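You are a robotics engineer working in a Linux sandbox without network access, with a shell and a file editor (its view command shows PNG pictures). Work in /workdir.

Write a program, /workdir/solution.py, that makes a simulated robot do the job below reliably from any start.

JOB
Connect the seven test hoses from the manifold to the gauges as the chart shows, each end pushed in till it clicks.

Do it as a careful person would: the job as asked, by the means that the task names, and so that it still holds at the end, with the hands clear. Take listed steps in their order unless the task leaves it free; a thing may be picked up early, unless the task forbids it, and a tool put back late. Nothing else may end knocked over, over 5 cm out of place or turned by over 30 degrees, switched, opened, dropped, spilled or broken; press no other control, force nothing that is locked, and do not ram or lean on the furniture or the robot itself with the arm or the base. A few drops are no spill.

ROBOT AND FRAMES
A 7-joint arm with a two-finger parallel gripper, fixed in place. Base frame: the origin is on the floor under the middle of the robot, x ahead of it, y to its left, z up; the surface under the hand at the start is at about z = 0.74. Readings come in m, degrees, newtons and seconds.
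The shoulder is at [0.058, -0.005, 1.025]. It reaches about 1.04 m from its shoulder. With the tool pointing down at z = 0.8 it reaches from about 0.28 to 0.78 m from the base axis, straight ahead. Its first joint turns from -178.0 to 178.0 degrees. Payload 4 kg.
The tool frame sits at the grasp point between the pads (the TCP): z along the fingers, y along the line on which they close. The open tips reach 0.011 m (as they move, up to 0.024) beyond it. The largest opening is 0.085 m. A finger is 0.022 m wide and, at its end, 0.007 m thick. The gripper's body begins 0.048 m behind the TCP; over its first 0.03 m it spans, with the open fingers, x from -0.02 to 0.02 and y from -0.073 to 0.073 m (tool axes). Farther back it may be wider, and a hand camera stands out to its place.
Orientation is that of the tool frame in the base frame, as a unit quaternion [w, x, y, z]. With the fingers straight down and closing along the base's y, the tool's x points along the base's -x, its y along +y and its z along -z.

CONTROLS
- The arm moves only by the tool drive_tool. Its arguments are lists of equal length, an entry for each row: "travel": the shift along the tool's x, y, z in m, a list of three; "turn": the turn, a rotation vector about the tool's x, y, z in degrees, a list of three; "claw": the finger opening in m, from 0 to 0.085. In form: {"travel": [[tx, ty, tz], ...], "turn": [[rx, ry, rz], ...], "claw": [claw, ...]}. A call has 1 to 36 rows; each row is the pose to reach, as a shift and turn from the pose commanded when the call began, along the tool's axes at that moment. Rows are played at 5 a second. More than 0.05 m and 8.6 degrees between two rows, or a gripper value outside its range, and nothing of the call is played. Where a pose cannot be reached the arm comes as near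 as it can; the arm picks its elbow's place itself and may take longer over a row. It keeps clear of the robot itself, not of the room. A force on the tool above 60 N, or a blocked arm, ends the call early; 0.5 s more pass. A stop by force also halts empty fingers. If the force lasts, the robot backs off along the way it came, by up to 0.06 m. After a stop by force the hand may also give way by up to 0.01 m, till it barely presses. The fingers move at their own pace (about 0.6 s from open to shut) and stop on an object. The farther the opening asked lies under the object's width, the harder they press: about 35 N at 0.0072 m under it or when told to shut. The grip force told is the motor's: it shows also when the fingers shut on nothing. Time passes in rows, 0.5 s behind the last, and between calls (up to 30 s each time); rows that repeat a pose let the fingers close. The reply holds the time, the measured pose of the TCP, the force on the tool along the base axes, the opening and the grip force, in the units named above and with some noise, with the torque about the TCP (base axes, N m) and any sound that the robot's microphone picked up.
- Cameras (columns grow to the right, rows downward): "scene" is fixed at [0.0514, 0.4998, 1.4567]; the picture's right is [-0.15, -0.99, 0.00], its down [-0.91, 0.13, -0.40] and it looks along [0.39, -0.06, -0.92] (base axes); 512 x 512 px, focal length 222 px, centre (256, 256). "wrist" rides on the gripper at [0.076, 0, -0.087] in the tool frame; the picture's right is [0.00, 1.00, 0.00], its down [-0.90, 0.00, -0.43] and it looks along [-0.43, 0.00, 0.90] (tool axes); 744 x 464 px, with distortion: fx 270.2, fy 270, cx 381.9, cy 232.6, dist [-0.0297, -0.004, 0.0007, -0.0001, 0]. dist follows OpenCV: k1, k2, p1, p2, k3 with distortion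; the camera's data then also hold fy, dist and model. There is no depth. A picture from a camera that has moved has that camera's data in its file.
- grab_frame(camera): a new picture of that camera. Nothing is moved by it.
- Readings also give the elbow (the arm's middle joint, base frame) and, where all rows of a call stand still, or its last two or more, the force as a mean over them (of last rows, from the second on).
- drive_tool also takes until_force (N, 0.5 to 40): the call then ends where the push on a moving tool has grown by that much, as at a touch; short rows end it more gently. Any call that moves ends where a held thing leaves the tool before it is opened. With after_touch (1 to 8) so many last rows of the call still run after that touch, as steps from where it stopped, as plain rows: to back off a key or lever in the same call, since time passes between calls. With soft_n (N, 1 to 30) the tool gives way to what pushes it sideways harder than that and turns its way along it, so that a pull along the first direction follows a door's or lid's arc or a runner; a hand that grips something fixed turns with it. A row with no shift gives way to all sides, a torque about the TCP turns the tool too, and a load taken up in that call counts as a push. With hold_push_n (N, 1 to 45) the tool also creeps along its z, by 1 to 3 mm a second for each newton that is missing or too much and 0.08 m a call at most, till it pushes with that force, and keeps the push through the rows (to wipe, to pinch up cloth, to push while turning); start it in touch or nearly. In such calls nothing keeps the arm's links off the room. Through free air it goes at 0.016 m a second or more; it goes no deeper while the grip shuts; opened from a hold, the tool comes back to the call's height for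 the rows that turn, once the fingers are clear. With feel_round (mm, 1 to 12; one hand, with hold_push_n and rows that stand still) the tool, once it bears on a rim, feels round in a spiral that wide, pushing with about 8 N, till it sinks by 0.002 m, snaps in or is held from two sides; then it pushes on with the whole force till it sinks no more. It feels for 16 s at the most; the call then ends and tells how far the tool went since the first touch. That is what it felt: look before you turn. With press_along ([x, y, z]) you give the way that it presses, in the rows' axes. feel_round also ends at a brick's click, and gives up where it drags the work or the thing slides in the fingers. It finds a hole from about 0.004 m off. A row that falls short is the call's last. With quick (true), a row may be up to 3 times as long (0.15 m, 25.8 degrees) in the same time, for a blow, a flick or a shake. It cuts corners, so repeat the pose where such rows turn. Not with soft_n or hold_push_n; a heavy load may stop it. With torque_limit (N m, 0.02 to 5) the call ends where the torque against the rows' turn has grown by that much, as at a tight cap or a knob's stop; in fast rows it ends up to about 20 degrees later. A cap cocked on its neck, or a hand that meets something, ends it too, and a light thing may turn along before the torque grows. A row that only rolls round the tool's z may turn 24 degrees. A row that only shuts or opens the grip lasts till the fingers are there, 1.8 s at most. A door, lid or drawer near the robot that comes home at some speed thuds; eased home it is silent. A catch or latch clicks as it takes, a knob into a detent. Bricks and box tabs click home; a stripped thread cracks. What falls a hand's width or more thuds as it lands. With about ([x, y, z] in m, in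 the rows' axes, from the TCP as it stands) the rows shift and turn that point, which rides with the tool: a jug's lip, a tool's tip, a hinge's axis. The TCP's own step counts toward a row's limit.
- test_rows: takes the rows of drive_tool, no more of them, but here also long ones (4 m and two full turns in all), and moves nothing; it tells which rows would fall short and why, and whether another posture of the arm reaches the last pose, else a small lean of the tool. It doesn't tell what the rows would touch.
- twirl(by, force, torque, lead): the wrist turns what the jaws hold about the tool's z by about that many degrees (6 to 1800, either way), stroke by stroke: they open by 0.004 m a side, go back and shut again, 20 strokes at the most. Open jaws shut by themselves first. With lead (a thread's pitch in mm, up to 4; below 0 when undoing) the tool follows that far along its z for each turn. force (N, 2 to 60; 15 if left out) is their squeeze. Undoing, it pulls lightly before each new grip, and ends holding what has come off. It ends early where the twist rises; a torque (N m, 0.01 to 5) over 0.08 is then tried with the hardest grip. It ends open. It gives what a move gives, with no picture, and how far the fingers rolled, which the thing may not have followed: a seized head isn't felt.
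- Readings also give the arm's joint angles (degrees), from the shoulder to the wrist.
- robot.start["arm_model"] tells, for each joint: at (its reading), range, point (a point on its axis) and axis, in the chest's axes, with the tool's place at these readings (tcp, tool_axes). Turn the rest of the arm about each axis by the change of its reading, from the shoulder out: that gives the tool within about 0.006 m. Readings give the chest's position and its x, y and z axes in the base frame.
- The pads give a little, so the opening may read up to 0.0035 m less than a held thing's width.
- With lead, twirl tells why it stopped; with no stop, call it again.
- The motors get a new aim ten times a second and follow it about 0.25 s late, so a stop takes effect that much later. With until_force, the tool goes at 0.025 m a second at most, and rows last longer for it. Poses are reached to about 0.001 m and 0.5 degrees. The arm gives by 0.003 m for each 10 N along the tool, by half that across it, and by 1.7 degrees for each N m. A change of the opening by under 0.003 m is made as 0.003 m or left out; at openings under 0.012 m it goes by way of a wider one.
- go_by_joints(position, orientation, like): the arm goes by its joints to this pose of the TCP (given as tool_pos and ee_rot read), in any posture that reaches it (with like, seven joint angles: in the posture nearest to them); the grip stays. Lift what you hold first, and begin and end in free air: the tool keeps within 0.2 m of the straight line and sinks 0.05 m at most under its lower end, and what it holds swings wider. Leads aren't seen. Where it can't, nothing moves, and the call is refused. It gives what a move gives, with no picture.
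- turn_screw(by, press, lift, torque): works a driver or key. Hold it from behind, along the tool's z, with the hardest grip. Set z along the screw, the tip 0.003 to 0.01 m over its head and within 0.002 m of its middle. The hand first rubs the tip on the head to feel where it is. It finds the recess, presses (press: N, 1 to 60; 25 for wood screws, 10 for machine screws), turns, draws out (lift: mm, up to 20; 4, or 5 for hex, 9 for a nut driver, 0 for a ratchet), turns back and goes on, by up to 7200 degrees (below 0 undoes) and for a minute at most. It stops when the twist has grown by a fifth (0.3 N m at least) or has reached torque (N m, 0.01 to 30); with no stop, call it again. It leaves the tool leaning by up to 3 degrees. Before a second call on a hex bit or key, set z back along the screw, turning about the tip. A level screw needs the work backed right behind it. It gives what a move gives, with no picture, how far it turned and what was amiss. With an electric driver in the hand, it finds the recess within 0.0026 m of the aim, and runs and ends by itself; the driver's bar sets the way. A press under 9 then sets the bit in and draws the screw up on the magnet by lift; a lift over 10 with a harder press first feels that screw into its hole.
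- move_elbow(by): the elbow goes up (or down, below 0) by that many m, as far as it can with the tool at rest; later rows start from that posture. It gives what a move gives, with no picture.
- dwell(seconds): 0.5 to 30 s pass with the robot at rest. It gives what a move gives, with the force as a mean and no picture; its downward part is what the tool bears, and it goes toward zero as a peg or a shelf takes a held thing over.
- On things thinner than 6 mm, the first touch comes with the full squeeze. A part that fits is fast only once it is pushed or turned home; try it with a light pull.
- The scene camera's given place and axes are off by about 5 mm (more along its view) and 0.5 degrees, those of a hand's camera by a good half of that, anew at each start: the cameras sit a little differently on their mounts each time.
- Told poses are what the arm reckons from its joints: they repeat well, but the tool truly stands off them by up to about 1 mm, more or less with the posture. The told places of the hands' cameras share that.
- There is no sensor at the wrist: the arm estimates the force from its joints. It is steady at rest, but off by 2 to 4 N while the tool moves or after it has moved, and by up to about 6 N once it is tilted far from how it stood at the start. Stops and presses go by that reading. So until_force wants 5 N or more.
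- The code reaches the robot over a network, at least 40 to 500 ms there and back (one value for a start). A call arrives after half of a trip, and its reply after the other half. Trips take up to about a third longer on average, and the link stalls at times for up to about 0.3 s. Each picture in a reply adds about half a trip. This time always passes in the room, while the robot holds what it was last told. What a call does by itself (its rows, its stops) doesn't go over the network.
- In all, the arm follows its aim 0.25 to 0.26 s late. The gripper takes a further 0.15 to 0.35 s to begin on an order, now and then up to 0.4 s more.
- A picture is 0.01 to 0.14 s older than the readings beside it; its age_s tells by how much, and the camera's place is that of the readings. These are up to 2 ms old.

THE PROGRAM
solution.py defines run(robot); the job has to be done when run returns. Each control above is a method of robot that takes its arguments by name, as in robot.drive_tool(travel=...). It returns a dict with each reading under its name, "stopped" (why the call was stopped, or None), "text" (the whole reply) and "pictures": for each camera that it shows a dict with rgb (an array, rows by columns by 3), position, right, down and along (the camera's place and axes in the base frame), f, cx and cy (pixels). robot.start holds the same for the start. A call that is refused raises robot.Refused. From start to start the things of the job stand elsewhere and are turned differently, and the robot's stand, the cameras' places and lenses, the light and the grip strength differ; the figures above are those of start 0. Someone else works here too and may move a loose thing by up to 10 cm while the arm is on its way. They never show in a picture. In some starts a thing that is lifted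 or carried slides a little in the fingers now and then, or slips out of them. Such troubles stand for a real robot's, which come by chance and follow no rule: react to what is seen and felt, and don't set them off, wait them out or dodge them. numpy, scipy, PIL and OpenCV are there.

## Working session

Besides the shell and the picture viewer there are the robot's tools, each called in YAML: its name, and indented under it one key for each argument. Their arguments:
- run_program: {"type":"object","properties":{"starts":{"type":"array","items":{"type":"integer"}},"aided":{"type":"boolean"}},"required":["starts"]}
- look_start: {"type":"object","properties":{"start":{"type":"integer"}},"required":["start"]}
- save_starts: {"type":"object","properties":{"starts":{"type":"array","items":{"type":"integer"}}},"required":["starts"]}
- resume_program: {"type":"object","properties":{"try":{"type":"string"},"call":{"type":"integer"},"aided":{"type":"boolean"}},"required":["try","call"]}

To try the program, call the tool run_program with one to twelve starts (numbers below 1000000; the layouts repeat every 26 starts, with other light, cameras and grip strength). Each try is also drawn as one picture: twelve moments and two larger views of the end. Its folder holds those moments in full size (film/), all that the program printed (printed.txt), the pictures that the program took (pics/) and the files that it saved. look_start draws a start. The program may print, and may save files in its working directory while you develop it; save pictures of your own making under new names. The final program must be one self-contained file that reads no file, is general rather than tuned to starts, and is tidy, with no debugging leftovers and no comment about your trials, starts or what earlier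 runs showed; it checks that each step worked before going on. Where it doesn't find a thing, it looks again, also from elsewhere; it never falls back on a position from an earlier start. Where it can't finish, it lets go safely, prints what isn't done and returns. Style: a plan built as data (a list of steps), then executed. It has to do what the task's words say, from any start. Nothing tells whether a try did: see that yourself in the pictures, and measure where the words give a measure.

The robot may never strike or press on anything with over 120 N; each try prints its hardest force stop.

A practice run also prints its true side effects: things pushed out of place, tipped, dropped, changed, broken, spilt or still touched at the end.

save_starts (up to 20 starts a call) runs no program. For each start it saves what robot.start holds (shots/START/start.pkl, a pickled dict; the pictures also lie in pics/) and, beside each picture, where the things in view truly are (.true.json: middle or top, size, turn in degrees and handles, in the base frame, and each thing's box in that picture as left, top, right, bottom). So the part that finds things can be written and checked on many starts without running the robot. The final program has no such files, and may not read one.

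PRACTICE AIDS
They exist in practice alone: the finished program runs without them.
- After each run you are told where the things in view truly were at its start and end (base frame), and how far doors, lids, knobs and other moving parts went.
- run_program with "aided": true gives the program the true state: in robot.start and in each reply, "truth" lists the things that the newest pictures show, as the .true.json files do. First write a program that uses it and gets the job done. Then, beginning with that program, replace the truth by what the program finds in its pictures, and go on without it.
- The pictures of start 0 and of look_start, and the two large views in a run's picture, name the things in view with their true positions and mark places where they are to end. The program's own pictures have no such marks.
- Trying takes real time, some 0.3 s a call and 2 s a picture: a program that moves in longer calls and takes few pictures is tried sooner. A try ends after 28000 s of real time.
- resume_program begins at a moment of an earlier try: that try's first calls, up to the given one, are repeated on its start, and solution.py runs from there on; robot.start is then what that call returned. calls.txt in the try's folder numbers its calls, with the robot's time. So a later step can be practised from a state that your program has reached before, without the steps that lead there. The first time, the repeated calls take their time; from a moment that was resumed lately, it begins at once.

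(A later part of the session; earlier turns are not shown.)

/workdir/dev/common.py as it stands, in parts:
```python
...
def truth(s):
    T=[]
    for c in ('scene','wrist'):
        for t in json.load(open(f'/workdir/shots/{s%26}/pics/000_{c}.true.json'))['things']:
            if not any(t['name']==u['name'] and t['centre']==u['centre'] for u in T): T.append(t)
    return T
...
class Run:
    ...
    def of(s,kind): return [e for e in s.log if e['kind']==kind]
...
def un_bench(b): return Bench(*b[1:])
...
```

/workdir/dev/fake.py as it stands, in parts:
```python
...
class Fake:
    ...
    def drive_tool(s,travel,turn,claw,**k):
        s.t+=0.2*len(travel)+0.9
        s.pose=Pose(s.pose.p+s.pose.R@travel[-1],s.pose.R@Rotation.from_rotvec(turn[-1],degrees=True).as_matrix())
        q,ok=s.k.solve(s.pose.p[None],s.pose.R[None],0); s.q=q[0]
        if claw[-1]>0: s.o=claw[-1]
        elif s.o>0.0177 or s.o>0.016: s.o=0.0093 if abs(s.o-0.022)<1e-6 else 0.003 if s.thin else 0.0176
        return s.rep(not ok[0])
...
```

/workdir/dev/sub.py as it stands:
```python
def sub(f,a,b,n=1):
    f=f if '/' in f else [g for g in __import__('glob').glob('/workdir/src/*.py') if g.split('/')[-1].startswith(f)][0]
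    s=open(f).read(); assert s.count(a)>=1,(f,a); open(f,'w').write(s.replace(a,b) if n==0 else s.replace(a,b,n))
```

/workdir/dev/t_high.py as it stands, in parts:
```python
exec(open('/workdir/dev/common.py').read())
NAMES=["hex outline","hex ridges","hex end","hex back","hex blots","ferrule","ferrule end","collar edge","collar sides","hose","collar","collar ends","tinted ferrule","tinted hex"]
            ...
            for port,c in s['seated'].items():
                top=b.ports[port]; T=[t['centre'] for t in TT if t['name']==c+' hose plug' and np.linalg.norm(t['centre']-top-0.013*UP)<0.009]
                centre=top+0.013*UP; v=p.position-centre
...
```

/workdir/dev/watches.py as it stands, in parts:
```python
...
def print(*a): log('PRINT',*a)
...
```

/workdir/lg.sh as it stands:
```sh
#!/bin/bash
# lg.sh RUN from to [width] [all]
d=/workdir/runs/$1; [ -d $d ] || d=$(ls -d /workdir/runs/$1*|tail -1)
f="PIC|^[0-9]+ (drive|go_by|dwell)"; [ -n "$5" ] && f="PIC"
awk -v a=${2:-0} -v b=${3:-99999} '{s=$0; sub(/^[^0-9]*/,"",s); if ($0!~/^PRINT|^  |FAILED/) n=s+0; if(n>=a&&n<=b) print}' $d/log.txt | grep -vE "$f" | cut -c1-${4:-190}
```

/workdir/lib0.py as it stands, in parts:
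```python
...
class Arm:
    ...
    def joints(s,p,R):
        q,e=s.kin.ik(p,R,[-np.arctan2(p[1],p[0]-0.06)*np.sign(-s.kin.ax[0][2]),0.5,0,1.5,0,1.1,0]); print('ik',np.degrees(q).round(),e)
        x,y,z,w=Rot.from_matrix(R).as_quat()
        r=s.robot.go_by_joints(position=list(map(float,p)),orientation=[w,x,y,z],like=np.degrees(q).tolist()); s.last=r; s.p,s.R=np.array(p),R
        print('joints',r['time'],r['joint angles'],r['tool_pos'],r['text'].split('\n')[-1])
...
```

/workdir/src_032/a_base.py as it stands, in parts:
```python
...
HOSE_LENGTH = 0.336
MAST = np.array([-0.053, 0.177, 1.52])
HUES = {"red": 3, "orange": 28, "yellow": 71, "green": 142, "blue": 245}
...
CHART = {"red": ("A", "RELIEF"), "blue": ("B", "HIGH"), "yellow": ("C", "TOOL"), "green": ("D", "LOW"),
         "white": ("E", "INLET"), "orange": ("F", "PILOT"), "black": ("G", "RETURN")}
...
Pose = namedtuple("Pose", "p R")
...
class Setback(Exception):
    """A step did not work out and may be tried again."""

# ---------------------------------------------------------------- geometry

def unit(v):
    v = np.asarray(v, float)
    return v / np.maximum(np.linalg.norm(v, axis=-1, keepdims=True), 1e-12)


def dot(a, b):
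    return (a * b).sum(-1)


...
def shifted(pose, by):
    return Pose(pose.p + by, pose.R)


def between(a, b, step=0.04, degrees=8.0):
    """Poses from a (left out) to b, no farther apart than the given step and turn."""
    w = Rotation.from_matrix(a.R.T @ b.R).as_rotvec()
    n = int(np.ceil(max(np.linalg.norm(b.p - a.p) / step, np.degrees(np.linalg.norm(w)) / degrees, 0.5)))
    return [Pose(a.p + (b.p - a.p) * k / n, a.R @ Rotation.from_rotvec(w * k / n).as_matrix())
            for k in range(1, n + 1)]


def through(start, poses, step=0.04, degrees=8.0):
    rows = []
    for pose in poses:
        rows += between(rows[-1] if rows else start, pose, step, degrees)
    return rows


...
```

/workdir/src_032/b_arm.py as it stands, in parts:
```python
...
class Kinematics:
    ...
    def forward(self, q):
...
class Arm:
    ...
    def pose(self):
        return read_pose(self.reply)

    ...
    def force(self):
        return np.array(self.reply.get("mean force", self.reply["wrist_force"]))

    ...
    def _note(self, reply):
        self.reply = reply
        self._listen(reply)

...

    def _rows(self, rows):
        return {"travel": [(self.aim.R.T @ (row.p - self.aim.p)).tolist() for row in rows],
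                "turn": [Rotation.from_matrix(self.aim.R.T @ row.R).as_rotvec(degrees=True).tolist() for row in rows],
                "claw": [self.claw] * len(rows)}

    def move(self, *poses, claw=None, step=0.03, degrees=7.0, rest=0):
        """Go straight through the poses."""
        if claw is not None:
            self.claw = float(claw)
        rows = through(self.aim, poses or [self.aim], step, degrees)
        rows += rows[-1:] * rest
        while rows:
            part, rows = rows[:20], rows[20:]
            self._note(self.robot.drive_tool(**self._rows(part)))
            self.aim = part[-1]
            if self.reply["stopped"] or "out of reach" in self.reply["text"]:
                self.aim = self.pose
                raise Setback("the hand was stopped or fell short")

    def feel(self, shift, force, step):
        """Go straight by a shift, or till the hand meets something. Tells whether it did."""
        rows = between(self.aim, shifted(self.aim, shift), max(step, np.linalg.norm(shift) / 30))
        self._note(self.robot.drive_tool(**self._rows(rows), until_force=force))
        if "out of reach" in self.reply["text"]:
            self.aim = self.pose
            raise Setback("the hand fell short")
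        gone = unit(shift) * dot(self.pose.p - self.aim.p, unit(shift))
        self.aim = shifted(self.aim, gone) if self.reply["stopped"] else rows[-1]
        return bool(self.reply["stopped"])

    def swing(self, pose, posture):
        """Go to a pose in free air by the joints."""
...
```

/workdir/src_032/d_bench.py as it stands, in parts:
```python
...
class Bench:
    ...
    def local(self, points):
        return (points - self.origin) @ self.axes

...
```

```bash
cd /workdir && export OMP_NUM_THREADS=1 OPENBLAS_NUM_THREADS=1; cat > dev/t_far.py <<'E'
exec(open('/workdir/dev/common.py').read())
print([t for t in truth(17) if 'green' in t['name']])
for s in range(26):
    out=[]
    for c in CHART:
        P=[]
        for t in truth(s):
            if t['name']==c+' hose plug' and not any(np.linalg.norm(np.subtract(t['centre'],u['centre']))<0.005 for u in P): P.append(t)
        r=sorted(np.hypot(t['centre'][0]-0.058,t['centre'][1]) for t in P)
        if len(r)<2 or r[0]>0.72 or r[-1]<0.33: out.append('%s %s'%(c,np.round(r,2)))
    print(s,' | '.join(out))
E
python3 dev/t_far.py; ./lg.sh 032_start17 | grep -n -A4 "green" | sed -n 1,40p
```

```text
[{'name': 'green test hose', 'centre': [0.682, -0.711, 0.743], 'corners': [[0.612, -0.76, 0.747], [0.756, -0.698, 0.742], [0.743, -0.671, 0.742], [0.597, -0.723, 0.747]], 'top_z': 0.747, 'box': [288, 416, 343, 457]}, {'name': 'green hose plug', 'centre': [0.576, -0.731, 0.747], 'size': [0.015, 0.017, 0.05], 'yaw': 25.0, 'tilt': 90, 'foot_top_z': [0.74, 0.755], 'box': [275, 409, 291, 419]}, {'name': 'green hose plug', 'centre': [0.591, -0.768, 0.747], 'size': [0.015, 0.017, 0.05], 'yaw': 20.0, 'tilt': 90, 'foot_top_z': [0.74, 0.755], 'box': [272, 425, 289, 435]}]
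0 green [0.74 0.78] | orange [] | black []
1 orange [] | black []
2 white [0.29 0.32] | orange [] | black []
3 orange [] | black []
4 orange [] | black []
5 white [0.39] | orange [0.58] | black []
6 yellow [0.73 0.77] | green [0.78 0.82] | orange [] | black []
7 red [0.54] | yellow [0.69] | black []
8 orange [] | black []
9 orange [] | black []
10 orange [] | black []
11 yellow [0.77 0.81] | green [0.77 0.8 ] | orange [] | black []
12 yellow [0.66] | green [0.74 0.76] | orange [0.64] | black []
13 orange [] | black []
14 orange [] | black []
15 yellow [0.79 0.83] | green [0.75 0.79] | orange [] | black []
16 green [0.74 0.77] | orange [] | black []
17 green [0.9  0.93] | orange [] | black []
18 orange [] | black []
19 yellow [0.74 0.78] | green [0.73 0.77] | orange [] | black []
20 blue [0.29 0.33] | orange [] | black []
21 orange [] | black []
22 green [0.73 0.77] | orange [] | black []
23 yellow [0.72 0.76] | orange [] | black []
24 yellow [0.76 0.8 ] | green [0.75 0.78] | orange [] | black []
25 red [0.28 0.31] | orange [] | black []
6:     green r3.20 (-231.5 246.9 7.9) az19 el5 s0.82 | (-216.7 210.6 6.1) az21 el2 s0.83
7-     orange r3.19 (-138.0 35.1 6.2) az17 el2 s0.80 | (-149.9 73.9 5.8) az17 el3 s0.86
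8-     red r2.84 (242.1 8.2 6.0) az162 el1 s0.74 | (230.0 -29.3 6.9) az161 el-2 s0.59
9-     yellow r3.13 (220.4 200.1 6.1) az165 el2 s0.80 | (209.5 162.2 6.2) az163 el1 s0.84
10-     white r2.93 (139.6 -102.8 6.9) az-169 el0 s0.70 | (131.6 -64.7 7.1) az-167 el-2 s0.68
--
12:< 33 connections 0.0s {'red': ['orange', 'white'], 'blue': ['orange']} white black yellow orange red green blue
13-===== 33 t=64 clear the way for the white hose
14-===== 33 t=64 plug in one end of the white hose
15-< 37 locate 2.4s white 2 pics r2.61 (131.6 -64.4 7.7) az-167 el-1 s0.72 | (139.2 -103.4 7.5) az-168 el2 s0.68 T(140.0 -105.0 7.0) tilt 90 T(131.9 -66.0 7.0) tilt 90
16-< 37 plug_grasp 0.2s cost 0.0 (139.2 -103.4 7.5) az-168 el0 s0.68 tilt 56 roll 0 depth 0.0 claw 28 flip 1
--
367:===== 955 t=1990 clear the way for the green hose
368:===== 955 t=1990 plug in one end of the green hose
369:< 960 locate 2.2s green 2 pics r3.03 (-230.1 244.8 10.8) az26 el-6 s0.83 | (-215.1 208.0 12.0) az19 el5 s0.81 T(-215.6 209.3 7.0) tilt 90 T(-230.7 246.3 7.0) tilt 90
370-< 960 plug_grasp 0.1s cost inf (-230.1 244.8 10.8) az26 el-6 s0.83 tilt 56 roll 0 depth 0.0 claw 28 flip 1
371-< 960 hose_grasp 0.5s cost inf (-286.3 223.0 8.7) az-163 el-9 s0.00 tilt 0 roll 0 depth 14.0 claw 45 flip 1 along 0.036
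372:PRINT plug in one end of the green hose: the green hose cannot be taken
373-< 962 recover 0.0s 
374:< 966 locate 2.2s green 2 pics r2.94 (-217.1 210.3 8.6) az22 el3 s0.78 | (-231.0 245.8 10.7) az19 el2 s0.77 T(-215.6 209.3 7.0) tilt 90 T(-230.7 246.3 7.0) tilt 90
375-< 966 plug_grasp 0.1s cost inf (-217.1 210.3 7.5) az22 el0 s0.78 tilt 56 roll 0 depth 0.0 claw 28 flip 1
376-< 966 hose_grasp 0.5s cost inf (-273.8 187.9 5.4) az-158 el-3 s0.00 tilt 0 roll 0 depth 14.0 claw 45 flip 1 along 0.036
377:PRINT plug in one end of the green hose: the green hose cannot be taken
378-< 968 recover 0.0s 
379:< 972 locate 2.1s green 2 pics r3.13 (-216.6 209.9 8.2) az25 el-3 s0.88 | (-231.2 247.3 8.4) az22 el3 s0.87 T(-215.6 209.3 7.0) tilt 90 T(-230.7 246.3 7.0) tilt 90
380-< 972 plug_grasp 0.1s cost inf (-216.6 209.9 7.5) az25 el0 s0.88 tilt 56 roll 0 depth 0.0 claw 28 flip 1
381-< 972 hose_grasp 0.6s cost inf (-271.8 184.0 11.1) az-157 el-1 s0.00 tilt 0 roll 0 depth 14.0 claw 45 flip 1 along 0.036
382:PRINT plug in one end of the green hose: the green hose cannot be taken
383-< 974 recover 0.0s 
384:< 978 locate 2.1s green 2 pics r2.99 (-231.1 246.7 8.8) az25 el-5 s0.82 | (-216.7 210.1 7.2) az22 el-1 s0.83 T(-215.6 209.3 7.0) tilt 90 T(-230.7 246.3 7.0) tilt 90
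385-< 978 plug_grasp 0.1s cost inf (-231.1 246.7 7.5) az25 el0 s0.82 tilt 56 roll 0 depth 0.0 claw 28 flip 1
386-< 978 hose_grasp 0.6s cost inf (-287.3 223.4 9.6) az-159 el-2 s0.00 tilt 0 roll 0 depth 14.0 claw 45 flip 1 along 0.036
387:PRINT plug in one end of the green hose: the green hose cannot be taken
388-< 980 recover 0.0s 
389:< 984 locate 2.1s green 2 pics r3.07 (-231.7 247.6 7.2) az25 el-1 s0.88 | (-217.1 209.8 7.3) az25 el-5 s0.87 T(-215.6 209.3 7.0) tilt 90 T(-230.7 246.3 7.0) tilt 90
390-< 984 plug_grasp 0.1s cost inf (-231.7 247.6 7.5) az25 el0 s0.88 tilt 56 roll 0 depth 0.0 claw 28 flip 1
391-< 984 hose_grasp 0.4s cost inf (-287.2 222.2 7.8) az-155 el1 s0.00 tilt 0 roll 0 depth 14.0 claw 45 flip 1 along 0.036
392:PRINT plug in one end of the green hose: the green hose cannot be taken
393-< 986 recover 0.0s 
394:===== FAILED plug in one end of the green hose
```

```bash
cd /workdir && cat runs/032_*/log.txt | grep -E "^!?[0-9]+ (drive|go_by)" | sed -E 's/^.* o [0-9.e-]+ [0-9.e-]+ //' | sed -E 's/[0-9.-]+/N/g' | sort | uniq -c | sort -rn | head -20 | cut -c1-250; grep -h "left the tool" runs/032_*/log.txt | cut -c1-200 | head; grep -h PRINT runs/032_*/log.txt | sed 's/^[^:]*: //' | sed -E 's/(red|blue|green|yellow|white|black|orange)/C/' | sort | uniq -c | sort -rn
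```

```text
   9883   
    612 stopped in row N: the force on the tool changed by as much as was asked; the commanded pose now lies on the row's line, as far along as the tool got  
    160  ['heard: snap'] 
      7 !N go_by_joints REFUSED it found no way there; nothing moved (N N N) [ N   N    N   N   N   N N]
      6 the held thing left the tool; the commanded pose is now the measured one  ('like', [N, N, N, N, N, N, N])
      5  ['heard: pop'] 
      4   ('like', [N, N, N, N, N, N, N])
      3  ['heard: thud'] 
      2 !N go_by_joints REFUSED it found no way there; nothing moved (N N N) [N N  N N N  N N]
      2  ['out of reach, approached as far as the arm can: row N (row N: joint N at its end (N is at the shoulder); short by N m and N degrees)'] 
      2  ["out of reach, approached as far as the arm can: row N (row N: the arm would meet the robot's body; short by N m and N degrees)"] 
      1 the held thing left the tool; the commanded pose is now the measured one ['heard: thud'] ('like', [N, N, N, N, N, N, N])
      1 the held thing left the tool; the commanded pose is now the measured one ['heard: pop'] 
      1 the held thing left the tool; the commanded pose is now the measured one  
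      1 the arm was blocked; the commanded pose is now the measured one ['heard: pop'] 
      1 the arm was blocked; the commanded pose is now the measured one  ('like', [N, N, N, N, N, N, N])
      1 stopped in row N: the held thing left the tool; the commanded pose is now the measured one  
      1 !N go_by_joints REFUSED it found no way there; nothing moved (N N N) [N N  N N N N N]
      1 !N go_by_joints REFUSED it found no way there; nothing moved (N N N) [N N  N N N  N  N]
      1 !N go_by_joints REFUSED it found no way there; nothing moved (N N N) [N N  N N  N  N N]
!359 go_by 706.6 0 q [64, 62, 1, 45, -4, 91, 122] (-149.3 -50.5 86.6) F [-0.6, 0.2, -1.2] o 0.0 29.6 the held thing left the tool; the commanded pose is now the measured one  ('like', [55, 52, 0, 52, 
!639 go_by 1272.9 0 q [9, 73, -4, 32, -37, 92, 115] (242.2 51.9 95.5) F [-0.8, -0.2, 2.6] o 0.0 28.8 the held thing left the tool; the commanded pose is now the measured one  ('like', [9, 60, 0, 37, -
!932 go_by 2031.9 0 q [70, 32, -5, 80, 17, 49, 1] (-253.0 -17.7 228.3) F [-4.4, 1.2, 1.0] o 0.0243 0.0 the held thing left the tool; the commanded pose is now the measured one ['heard: thud'] ('like',
!43 go_by 110.8 0 q [-4, 59, -2, 59, -11, 99, 139] (293.0 -121.8 113.3) F [-0.1, 2.2, 1.7] o 0.0 30.1 the held thing left the tool; the commanded pose is now the measured one  ('like', [7, 47, 0, 57, 
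!538 go_by 1041.7 0 q [62, 32, 1, 82, -2, 58, 71] (-160.1 51.2 202.1) F [-0.8, 1.2, 0.8] o 0.0021 0.7 the held thing left the tool; the commanded pose is now the measured one ['heard: pop'] 
!1163 go_by 2217.7 0 q [57, 54, -1, 65, -16, 44, 60] (-235.4 187.6 80.3) F [-0.3, 0.3, -7.3] o 0.0 30.5 the held thing left the tool; the commanded pose is now the measured one  ('like', [59, 48, 0, 5
!414 go_by 807.8 0 q [-54, 46, 0, 74, 15, 77, 134] (80.1 -80.4 132.8) F [-0.3, -0.9, -1.3] o 0.0 24.4 the held thing left the tool; the commanded pose is now the measured one  
!130 go_by 312.4 0 q [-48, 37, 0, 105, -64, 53, 116] (261.9 118.4 155.3) F [0.4, 2.9, 1.6] o 0.0 28.4 the held thing left the tool; the commanded pose is now the measured one  ('like', [-50, 31, 0, 10
!676 go_by 1631.7 0 q [34, 37, 8, 115, 14, 54, -144] (9.2 -89.7 74.1) F [1.4, 0.1, -1.0] o 0.0 28.9 the held thing left the tool; the commanded pose is now the measured one  ('like', [30, 25, 0, 109, 
!789 drive 1690.0 2 q [40, 73, 0, 34, 28, 94, -141] (-212.4 95.4 63.8) F [-1.3, 0.1, -0.1] o 0.0 30.0 stopped in row 2: the held thing left the tool; the commanded pose is now the measured one  
     19 the fingers did not get hold of the C hose
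     18 the C hose cannot be taken
     16 the C hose was not found
     10 the arm was stopped on its way
      9 the arm found no way to a pose
      9 no plug of the C hose can be taken
      7 the free end of the C hose was not found
      5 a plug was pulled out of its port
      4 the fingers came down on something
      2 the hand was stopped or fell short
      1 there is no place to lay a hose down
      1 the plug did not stay in port TOOL
      1 the plug did not find port TOOL
      1 the plug did not find port RELIEF
      1 the plug did not find port LOW
      1 the plug did not find port F
      1 the plug did not find port E
      1 the plug did not find port D
      1 the plug did not find port B
      1 the plug did not find port A
      1 the plug did not click in port B
      1 the C plug is no longer where it was
```

```bash
cd /workdir && ./lg.sh 032_start8 | grep -E "yellow|survey" | head -20; grep -i "yellow" runs/032_start8/*.txt | grep -v log.txt | head; ls runs/032_start8
```

```text
< 33 survey 35.0s 
< 33 connections 0.0s {'blue': ['orange'], 'white': ['red']} black yellow orange red white green blue
===== 135 t=299 clear the way for the yellow hose
===== 135 t=299 plug in one end of the yellow hose
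< 155 survey 2.8s 
< 155 locate SETBACK the yellow hose was not found
PRINT plug in one end of the yellow hose: the yellow hose was not found
< 177 survey 2.8s 
< 177 locate SETBACK the yellow hose was not found
PRINT plug in one end of the yellow hose: the yellow hose was not found
< 199 survey 2.8s 
< 199 locate SETBACK the yellow hose was not found
PRINT plug in one end of the yellow hose: the yellow hose was not found
< 221 survey 2.4s 
< 221 locate SETBACK the yellow hose was not found
PRINT plug in one end of the yellow hose: the yellow hose was not found
< 243 survey 2.4s 
< 243 locate SETBACK the yellow hose was not found
PRINT plug in one end of the yellow hose: the yellow hose was not found
===== FAILED plug in one end of the yellow hose
calls.txt
film
film.png
log.pkl
log.txt
pics
printed.txt
solution.py
```

```bash
cd /workdir && for f in runs/032_*/log.txt; do grep -H -B2 REFUSED $f | grep -v PIC | sed 's/runs.032_//; s/.log.txt//' | cut -c1-170; done | head -60
```

```text
start0-< 158 combing_line 0.2s (135.1 63.1 25.9)(299.0 22.3 25.9)
start0-> 158 carry (-34 100 200) (139 63 200)
start0:!159 go_by_joints REFUSED it found no way there; nothing moved (-16.6 37.8 171.5) [ 78.  45. -14.  98.  81.  66.  37.]
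--
start0-< 1105 combing_line 0.2s (192.4 103.3 25.9)(253.8 146.3 25.9)
start0-> 1105 carry (61 -32 200) (187 99 200)
start0:!1106 go_by_joints REFUSED it found no way there; nothing moved (66.6 -6.3 217.9) [ 44.  33.   0.  81. -19.  67. -26.]
start11-788 drive 1549.5 1 q [74, 34, 8, 110, 65, 34, 60] (9.0 -43.6 138.8) F [2.99, 0.0, 0.76] o 0.0297 0.1   
start11-===== 788 t=1550 plug in both ends of the white hose
start11:!789 go_by_joints REFUSED it found no way there; nothing moved (152.6 -188.6 143.6) [  6.  21.  -2. 131. -68.  32.  95.]
start17-872 drive 1753.4 2 q [-56, 58, -1, 60, 2, 85, 164] (23.7 -99.5 68.7) F [-2.0, -2.1, -4.0] o 0.0173 29.5   
start17-< 872 resting_place 0.4s (17.5 -82.1 7.5) az21 el0 s1.00
start17:!873 go_by_joints REFUSED it found no way there; nothing moved (9.3 -85.9 187.8) [ -36.   52.    0.   65.   36.   92. -131.]
--
start17-874 drive 1754.9 2 q [-56, 56, -1, 59, 2, 89, 164] (24.3 -99.8 103.9) F [-2.0, -1.7, -3.8] o 0.0173 29.6   
start17-< 874 resting_place 0.4s (18.1 -82.3 7.5) az21 el0 s1.00
start17:!875 go_by_joints REFUSED it found no way there; nothing moved (9.9 -86.1 187.8) [ -36.   52.    0.   65.   37.   92. -131.]
--
start17-887 drive 1797.4 2 q [-57, 55, -2, 64, 0, 79, 156] (15.7 -96.9 70.9) F [-1.0, -2.7, -3.1] o 0.0173 30.1   
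start17-< 887 resting_place 0.4s (8.8 -80.3 7.5) az27 el0 s1.00
start17:!888 go_by_joints REFUSED it found no way there; nothing moved (-0.2 -85.1 186.5) [ -34.   50.    0.   68.   38.   88. -130.]
--
start17-889 drive 1799.0 2 q [-57, 53, -2, 63, 0, 83, 156] (15.3 -96.5 105.5) F [0.1, -1.4, -3.5] o 0.0173 29.9   
start17-< 889 resting_place 0.4s (18.2 -96.8 7.5) az12 el0 s1.00
start17:!890 go_by_joints REFUSED it found no way there; nothing moved (25.5 -123.8 186.5) [ -36.   51.    0.   67.   32.   95. -139.]
--
start17-< 908 combing_line 0.1s (-13.6 -69.8 25.9)(111.4 -65.5 25.9)
start17-> 908 carry (-1 -4 200) (-22 -70 200)
start17:!909 go_by_joints REFUSED it found no way there; nothing moved (15.2 -13.0 218.9) [-63.  26.  -0.  95.  -6.  35. -80.]
--
start17-922 drive 1898.1 2 q [-60, 56, 0, 63, -7, 80, 162] (6.6 -96.2 70.2) F [-1.6, -1.1, -3.1] o 0.0173 29.9   
start17-< 922 resting_place 0.4s (25.7 -102.7 7.5) az10 el0 s1.00
start17:!923 go_by_joints REFUSED it found no way there; nothing moved (33.1 -129.2 186.8) [ -36.   50.    0.   68.   31.   95. -140.]
--
start17-924 drive 1899.6 2 q [-60, 54, -1, 61, -6, 84, 161] (6.6 -96.1 105.0) F [-0.1, -1.5, -3.8] o 0.0173 30.3   
start17-< 924 resting_place 0.5s (-3.0 -80.6 7.5) az25 el0 s1.00
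start17:!925 go_by_joints REFUSED it found no way there; nothing moved (5.7 -109.1 186.8) [ -33.   49.    0.   71.   37.   88. -132.]
--
start17-937 drive 1942.3 2 q [-60, 54, -1, 67, -7, 76, 159] (8.4 -101.1 69.9) F [-2.2, -2.5, -3.6] o 0.0173 29.5   
start17-< 937 resting_place 0.4s (8.6 -101.4 7.5) az7 el0 s1.00
start17:!938 go_by_joints REFUSED it found no way there; nothing moved (17.1 -127.0 186.5) [ -36.   53.    0.   62.   30.  100. -141.]
--
start17-939 drive 1943.9 2 q [-60, 52, -1, 66, -6, 80, 158] (8.1 -101.0 104.3) F [-0.7, -2.4, -3.9] o 0.0173 29.5   
start17-< 939 resting_place 0.4s (-1.5 -84.3 7.5) az22 el0 s1.00
start17:!940 go_by_joints REFUSED it found no way there; nothing moved (7.5 -112.3 186.5) [ -33.   49.    0.   70.   36.   90. -134.]
--
start17-< 952 combing_line 0.1s (-13.6 -69.8 25.9)(111.4 -65.5 25.9)
start17-> 952 carry (2 -43 200) (-21 -70 200)
start17:!953 go_by_joints REFUSED it found no way there; nothing moved (-9.8 -11.0 205.1) [-64.  28.  -1.  96. -18.  30. -42.]
start18-< 578 combing_line 0.2s (95.1 59.8 25.9)(341.1 44.6 25.9)
start18-> 578 carry (-31 -43 200) (99 60 200)
start18:!579 go_by_joints REFUSED it found no way there; nothing moved (9.6 -38.9 154.6) [70. 42.  0. 95. 49. 68. 42.]
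start2-< 841 free_ends 1.3s 0.54 sn0.63 (117.5 -177.0 69.7) az82 el71 s0.22
start2:!842 go_by_joints REFUSED it found no way there; nothing moved (112.8 -308.6 220.6) [-45.  -7.  -0. 136.   1.  74. 116.]
start2-!843 drive 1980.1 20 q [-12, -7, 24, 136, 0, 72, 69] (104.3 -289.0 216.1) F [0.4, 2.5, 0.7] o 0.03 0.1  ["out of reach, approached as far as the arm can: row 17 (r
start2:!844 go_by_joints REFUSED it found no way there; nothing moved (104.0 -271.6 218.9) [-38. -20.  -0. 139.  -3.  67. 122.]
--
start2-1092 go_by 2625.3 0 q [19, 7, 1, 102, -6, 55, -57] (-98.6 38.5 296.1) F [1.4, -0.2, -1.3] o 0.0172 36.2   
start2-1093 go_by 2627.6 0 q [4, 0, 12, 108, -19, 66, -61] (11.1 -16.8 313.5) F [-0.9, 0.9, -0.4] o 0.0172 35.5   ('like', [-7, 0, 0, 107, -19, 66, -61])
start2:!1094 go_by_joints REFUSED it found no way there; nothing moved (86.2 -139.6 280.2) [-20. -13.  -0. 124. -10.  67. -90.]
```

```bash
cd /workdir && export OMP_NUM_THREADS=1 OPENBLAS_NUM_THREADS=1; cat > dev/t_y8.py <<'E'
exec(open('/workdir/dev/common.py').read())
R=Run('032_start8'); b=un_bench(R.of('state')[-1]['state']['bench']); print(b.origin,np.degrees(b.yaw))
seen=set()
for e in R.of('pic'):
    for t in e['truth'] or []:
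        if 'yellow' in t['name']:
            k=(t['name'],tuple(t['centre']))
            if k not in seen: seen.add(k); print(e['index'],t['name'],(b.local(np.array(t['centre']))*1000).round(),np.hypot(*t['centre'][:2]).round(2))
for t in truth(8):
    if 'yellow' in t['name'] or 'chart' in t['name']: print(t['name'],(b.local(np.array(t['centre']))*1000).round(),t.get('size'))
E
python3 dev/t_y8.py
```

```text
[0.52   0.0596 0.74  ] 0.05194175230136387
2 yellow test hose [336. 291.   3.] 0.86
2 yellow hose plug [252. 222.   7.] 0.77
2 yellow hose plug [233. 257.   7.] 0.8
1077 yellow test hose [355. 207.   3.] 0.78
1077 yellow hose plug [255. 207.   7.] 0.75
1077 yellow hose plug [249. 251.   7.] 0.79
1095 yellow test hose [ 51.  23. 116.] 0.54
1095 yellow hose plug [-44.   0.  79.] 0.53
1095 yellow hose plug [110. -55.  20.] 0.47
yellow test hose [336. 291.   3.] None
yellow hose plug [252. 222.   7.] [0.015, 0.017, 0.05]
yellow hose plug [233. 257.   7.] [0.015, 0.017, 0.05]
```

```bash
cd /workdir && cat > /tmp/e1.py <<'E'
exec(open('dev/sub.py').read())
sub('a','''MAST = np.array''','''SWING_ROWS = 5  # a hanging hose swings to and fro once in so many rows
MAST = np.array''')
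sub('b','''    def _rows(self, rows):
        return {"travel": [(self.aim.R.T @ (row.p - self.aim.p)).tolist() for row in rows],
                "turn": [Rotation.from_matrix(self.aim.R.T @ row.R).as_rotvec(degrees=True).tolist() for row in rows],
                "claw": [self.claw] * len(rows)}
''','''    def _drive(self, rows, force=None):
        """Play rows, perhaps only till the hand meets a force. Tells whether it did."""
        start, guard = self.aim, {"until_force": force} if force else {}
        self._note(self.robot.drive_tool(
            travel=[(start.R.T @ (row.p - start.p)).tolist() for row in rows],
            turn=[Rotation.from_matrix(start.R.T @ row.R).as_rotvec(degrees=True).tolist() for row in rows],
            claw=[self.claw] * len(rows), **guard))
        stopped, short = self.reply["stopped"] or "", "out of reach" in self.reply["text"]
        self.aim = self.pose if stopped or short else rows[-1]
        if short:
            raise Shortfall("the hand fell short")
        if stopped and "as was asked" not in stopped:
            raise Setback("the hand was stopped")
        return bool(stopped)
''')
sub('b','''        while rows:
            part, rows = rows[:20], rows[20:]
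            self._note(self.robot.drive_tool(**self._rows(part)))
            self.aim = part[-1]
            if self.reply["stopped"] or "out of reach" in self.reply["text"]:
                self.aim = self.pose
                raise Setback("the hand was stopped or fell short")

    def feel(self, shift, force, step):
        """Go straight by a shift, or till the hand meets something. Tells whether it did."""
        rows = between(self.aim, shifted(self.aim, shift), max(step, np.linalg.norm(shift) / 30))
        self._note(self.robot.drive_tool(**self._rows(rows), until_force=force))
        if "out of reach" in self.reply["text"]:
            self.aim = self.pose
            raise Setback("the hand fell short")
        gone = unit(shift) * dot(self.pose.p - self.aim.p, unit(shift))
        self.aim = shifted(self.aim, gone) if self.reply["stopped"] else rows[-1]
        return bool(self.reply["stopped"])
''','''        for first in range(0, len(rows), 20):
            self._drive(rows[first:first + 20])

    def feel(self, shift, force, step):
        """Go straight by a shift, or till the hand meets something. Tells whether it did."""
        start = self.aim
        met = self._drive(between(start, shifted(start, shift), max(step, np.linalg.norm(shift) / 30)), force)
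        if met:
            self.aim = shifted(start, unit(shift) * dot(self.pose.p - start.p, unit(shift)))
        return met

    def _joint_way(self, pose, posture, shares):
        """Poses at shares of the way on which the joints turn evenly to the posture of a pose."""
        shares = np.r_[0, shares, 1][:, None]
        p, R = self.joints.forward(self.posture + shares * (posture - self.posture))[:2]
        blend = np.hstack([1 - shares, shares])
        errors = Rotation.from_matrix([self.aim.R @ R[0].T, pose.R @ R[-1].T]).as_rotvec()
        p, R = p + blend @ [self.aim.p - p[0], pose.p - p[-1]], Rotation.from_rotvec(blend @ errors).as_matrix() @ R
        return [Pose(*row) for row in zip(p, R)][1:-1]

    def glide(self, pose, posture, force=None):
        """Go to a pose as the joints would, so gently that a hanging hose is not set swinging.

        With a force, the hand stops where it is held back by that much, and gives way. Tells whether it did.
        """
        steps = len(through(self.aim, self._joint_way(pose, posture, [0.25, 0.5, 0.75, 1]), 0.035, 6.5))
        if steps > 22:
            return (self.glide(*self._joint_way(pose, posture, [0.5]), (self.posture + posture) / 2, force)
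                    or self.glide(pose, posture, force))
        speeds = np.convolve(np.ones(steps), np.convolve(*np.ones((2, 1 if force else SWING_ROWS))))
        rows = through(self.aim, self._joint_way(pose, posture, np.cumsum(speeds) / speeds.sum()), 0.048, 8.3)
        try:
            held_back = self._drive(rows, force)
        except Shortfall:
            self.swing(pose, posture)
            return False
        if held_back:
            self.move(shifted(self.aim, 0.012 * unit(self.force)))
        return held_back
''')
sub('a','''# ---------------------------------------------------------------- geometry''','''class Shortfall(Setback):
    """The arm could not follow its rows."""


# ---------------------------------------------------------------- geometry''')
E
python3 /tmp/e1.py; grep -h "^!.*pop" runs/032_*/log.txt | cut -c1-220; grep -h -B3 -A1 "^!.*pop" runs/032_start{12,14}/log.txt | cut -c1-200
```

```text
!847 go_by 1958.0 0 q [82, 64, -21, 37, 30, 83, -105] (-266.2 1.5 112.4) F [0.9, -1.4, 0.2] o 0.0301 0.0 the arm was blocked; the commanded pose is now the measured one ['heard: pop'] 
!609 go_by 1330.5 0 q [64, 69, -3, 24, -6, 73, -50] (-310.2 139.1 120.9) F [0.7, -1.3, -2.2] o 0.0305 0.1  ['heard: pop'] 
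!538 go_by 1041.7 0 q [62, 32, 1, 82, -2, 58, 71] (-160.1 51.2 202.1) F [-0.8, 1.2, 0.8] o 0.0021 0.7 the held thing left the tool; the commanded pose is now the measured one ['heard: pop'] 
!193 go_by 464.2 0 q [52, 29, 1, 89, 5, 57, -94] (-33.4 -28.2 193.5) F [0.1, -0.1, -2.9] o 0.0041 5.8  ['heard: pop'] 
!922 go_by 2197.6 0 q [48, 20, -1, 114, 35, 88, -45] (27.2 -100.2 271.0) F [-1.4, 2.3, -1.9] o 0.0172 36.2  ['heard: pop'] 
!1122 go_by 2700.4 0 q [22, 11, 0, 94, 12, 86, 75] (-6.7 -43.7 313.7) F [0.7, 0.5, -1.0] o 0.0148 35.9  ['heard: pop'] 
!310 go_by 623.2 0 q [70, 26, 0, 101, 41, 58, 65] (74.3 -7.8 214.3) F [1.3, -0.9, -2.3] o 0.0173 35.9  ['heard: pop'] 
608 drive 1323.0 1 q [68, 65, -6, 39, 45, 83, 74] (-98.9 110.9 139.4) F [-2.11, 1.15, -2.21] o 0.03 0.1   
===== 608 t=1323 clear the way for the green hose
===== 608 t=1323 plug in one end of the green hose
!609 go_by 1330.5 0 q [64, 69, -3, 24, -6, 73, -50] (-310.2 139.1 120.9) F [0.7, -1.3, -2.2] o 0.0305 0.1  ['heard: pop'] 
610 go_by 1332.2 0 q [67, 61, 0, 41, 1, 71, -38] (-260.2 82.9 107.0) F [-1.5, 0.6, -1.4] o 0.0305 0.1   
--
< 536 combing_line 0.2s (-171.9 59.1 25.9)(-296.1 44.2 25.9)
> 536 carry (-92 57 200) (-166 60 200)
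537 go_by 1039.9 0 q [62, 33, -3, 80, 17, 67, 51] (-93.9 33.4 203.1) F [1.4, -0.4, -2.7] o 0.0021 0.5   
!538 go_by 1041.7 0 q [62, 32, 1, 82, -2, 58, 71] (-160.1 51.2 202.1) F [-0.8, 1.2, 0.8] o 0.0021 0.7 the held thing left the tool; the commanded pose is now the measured one ['heard: pop'] 
< 538 carry SETBACK a plug was pulled out of its port
```

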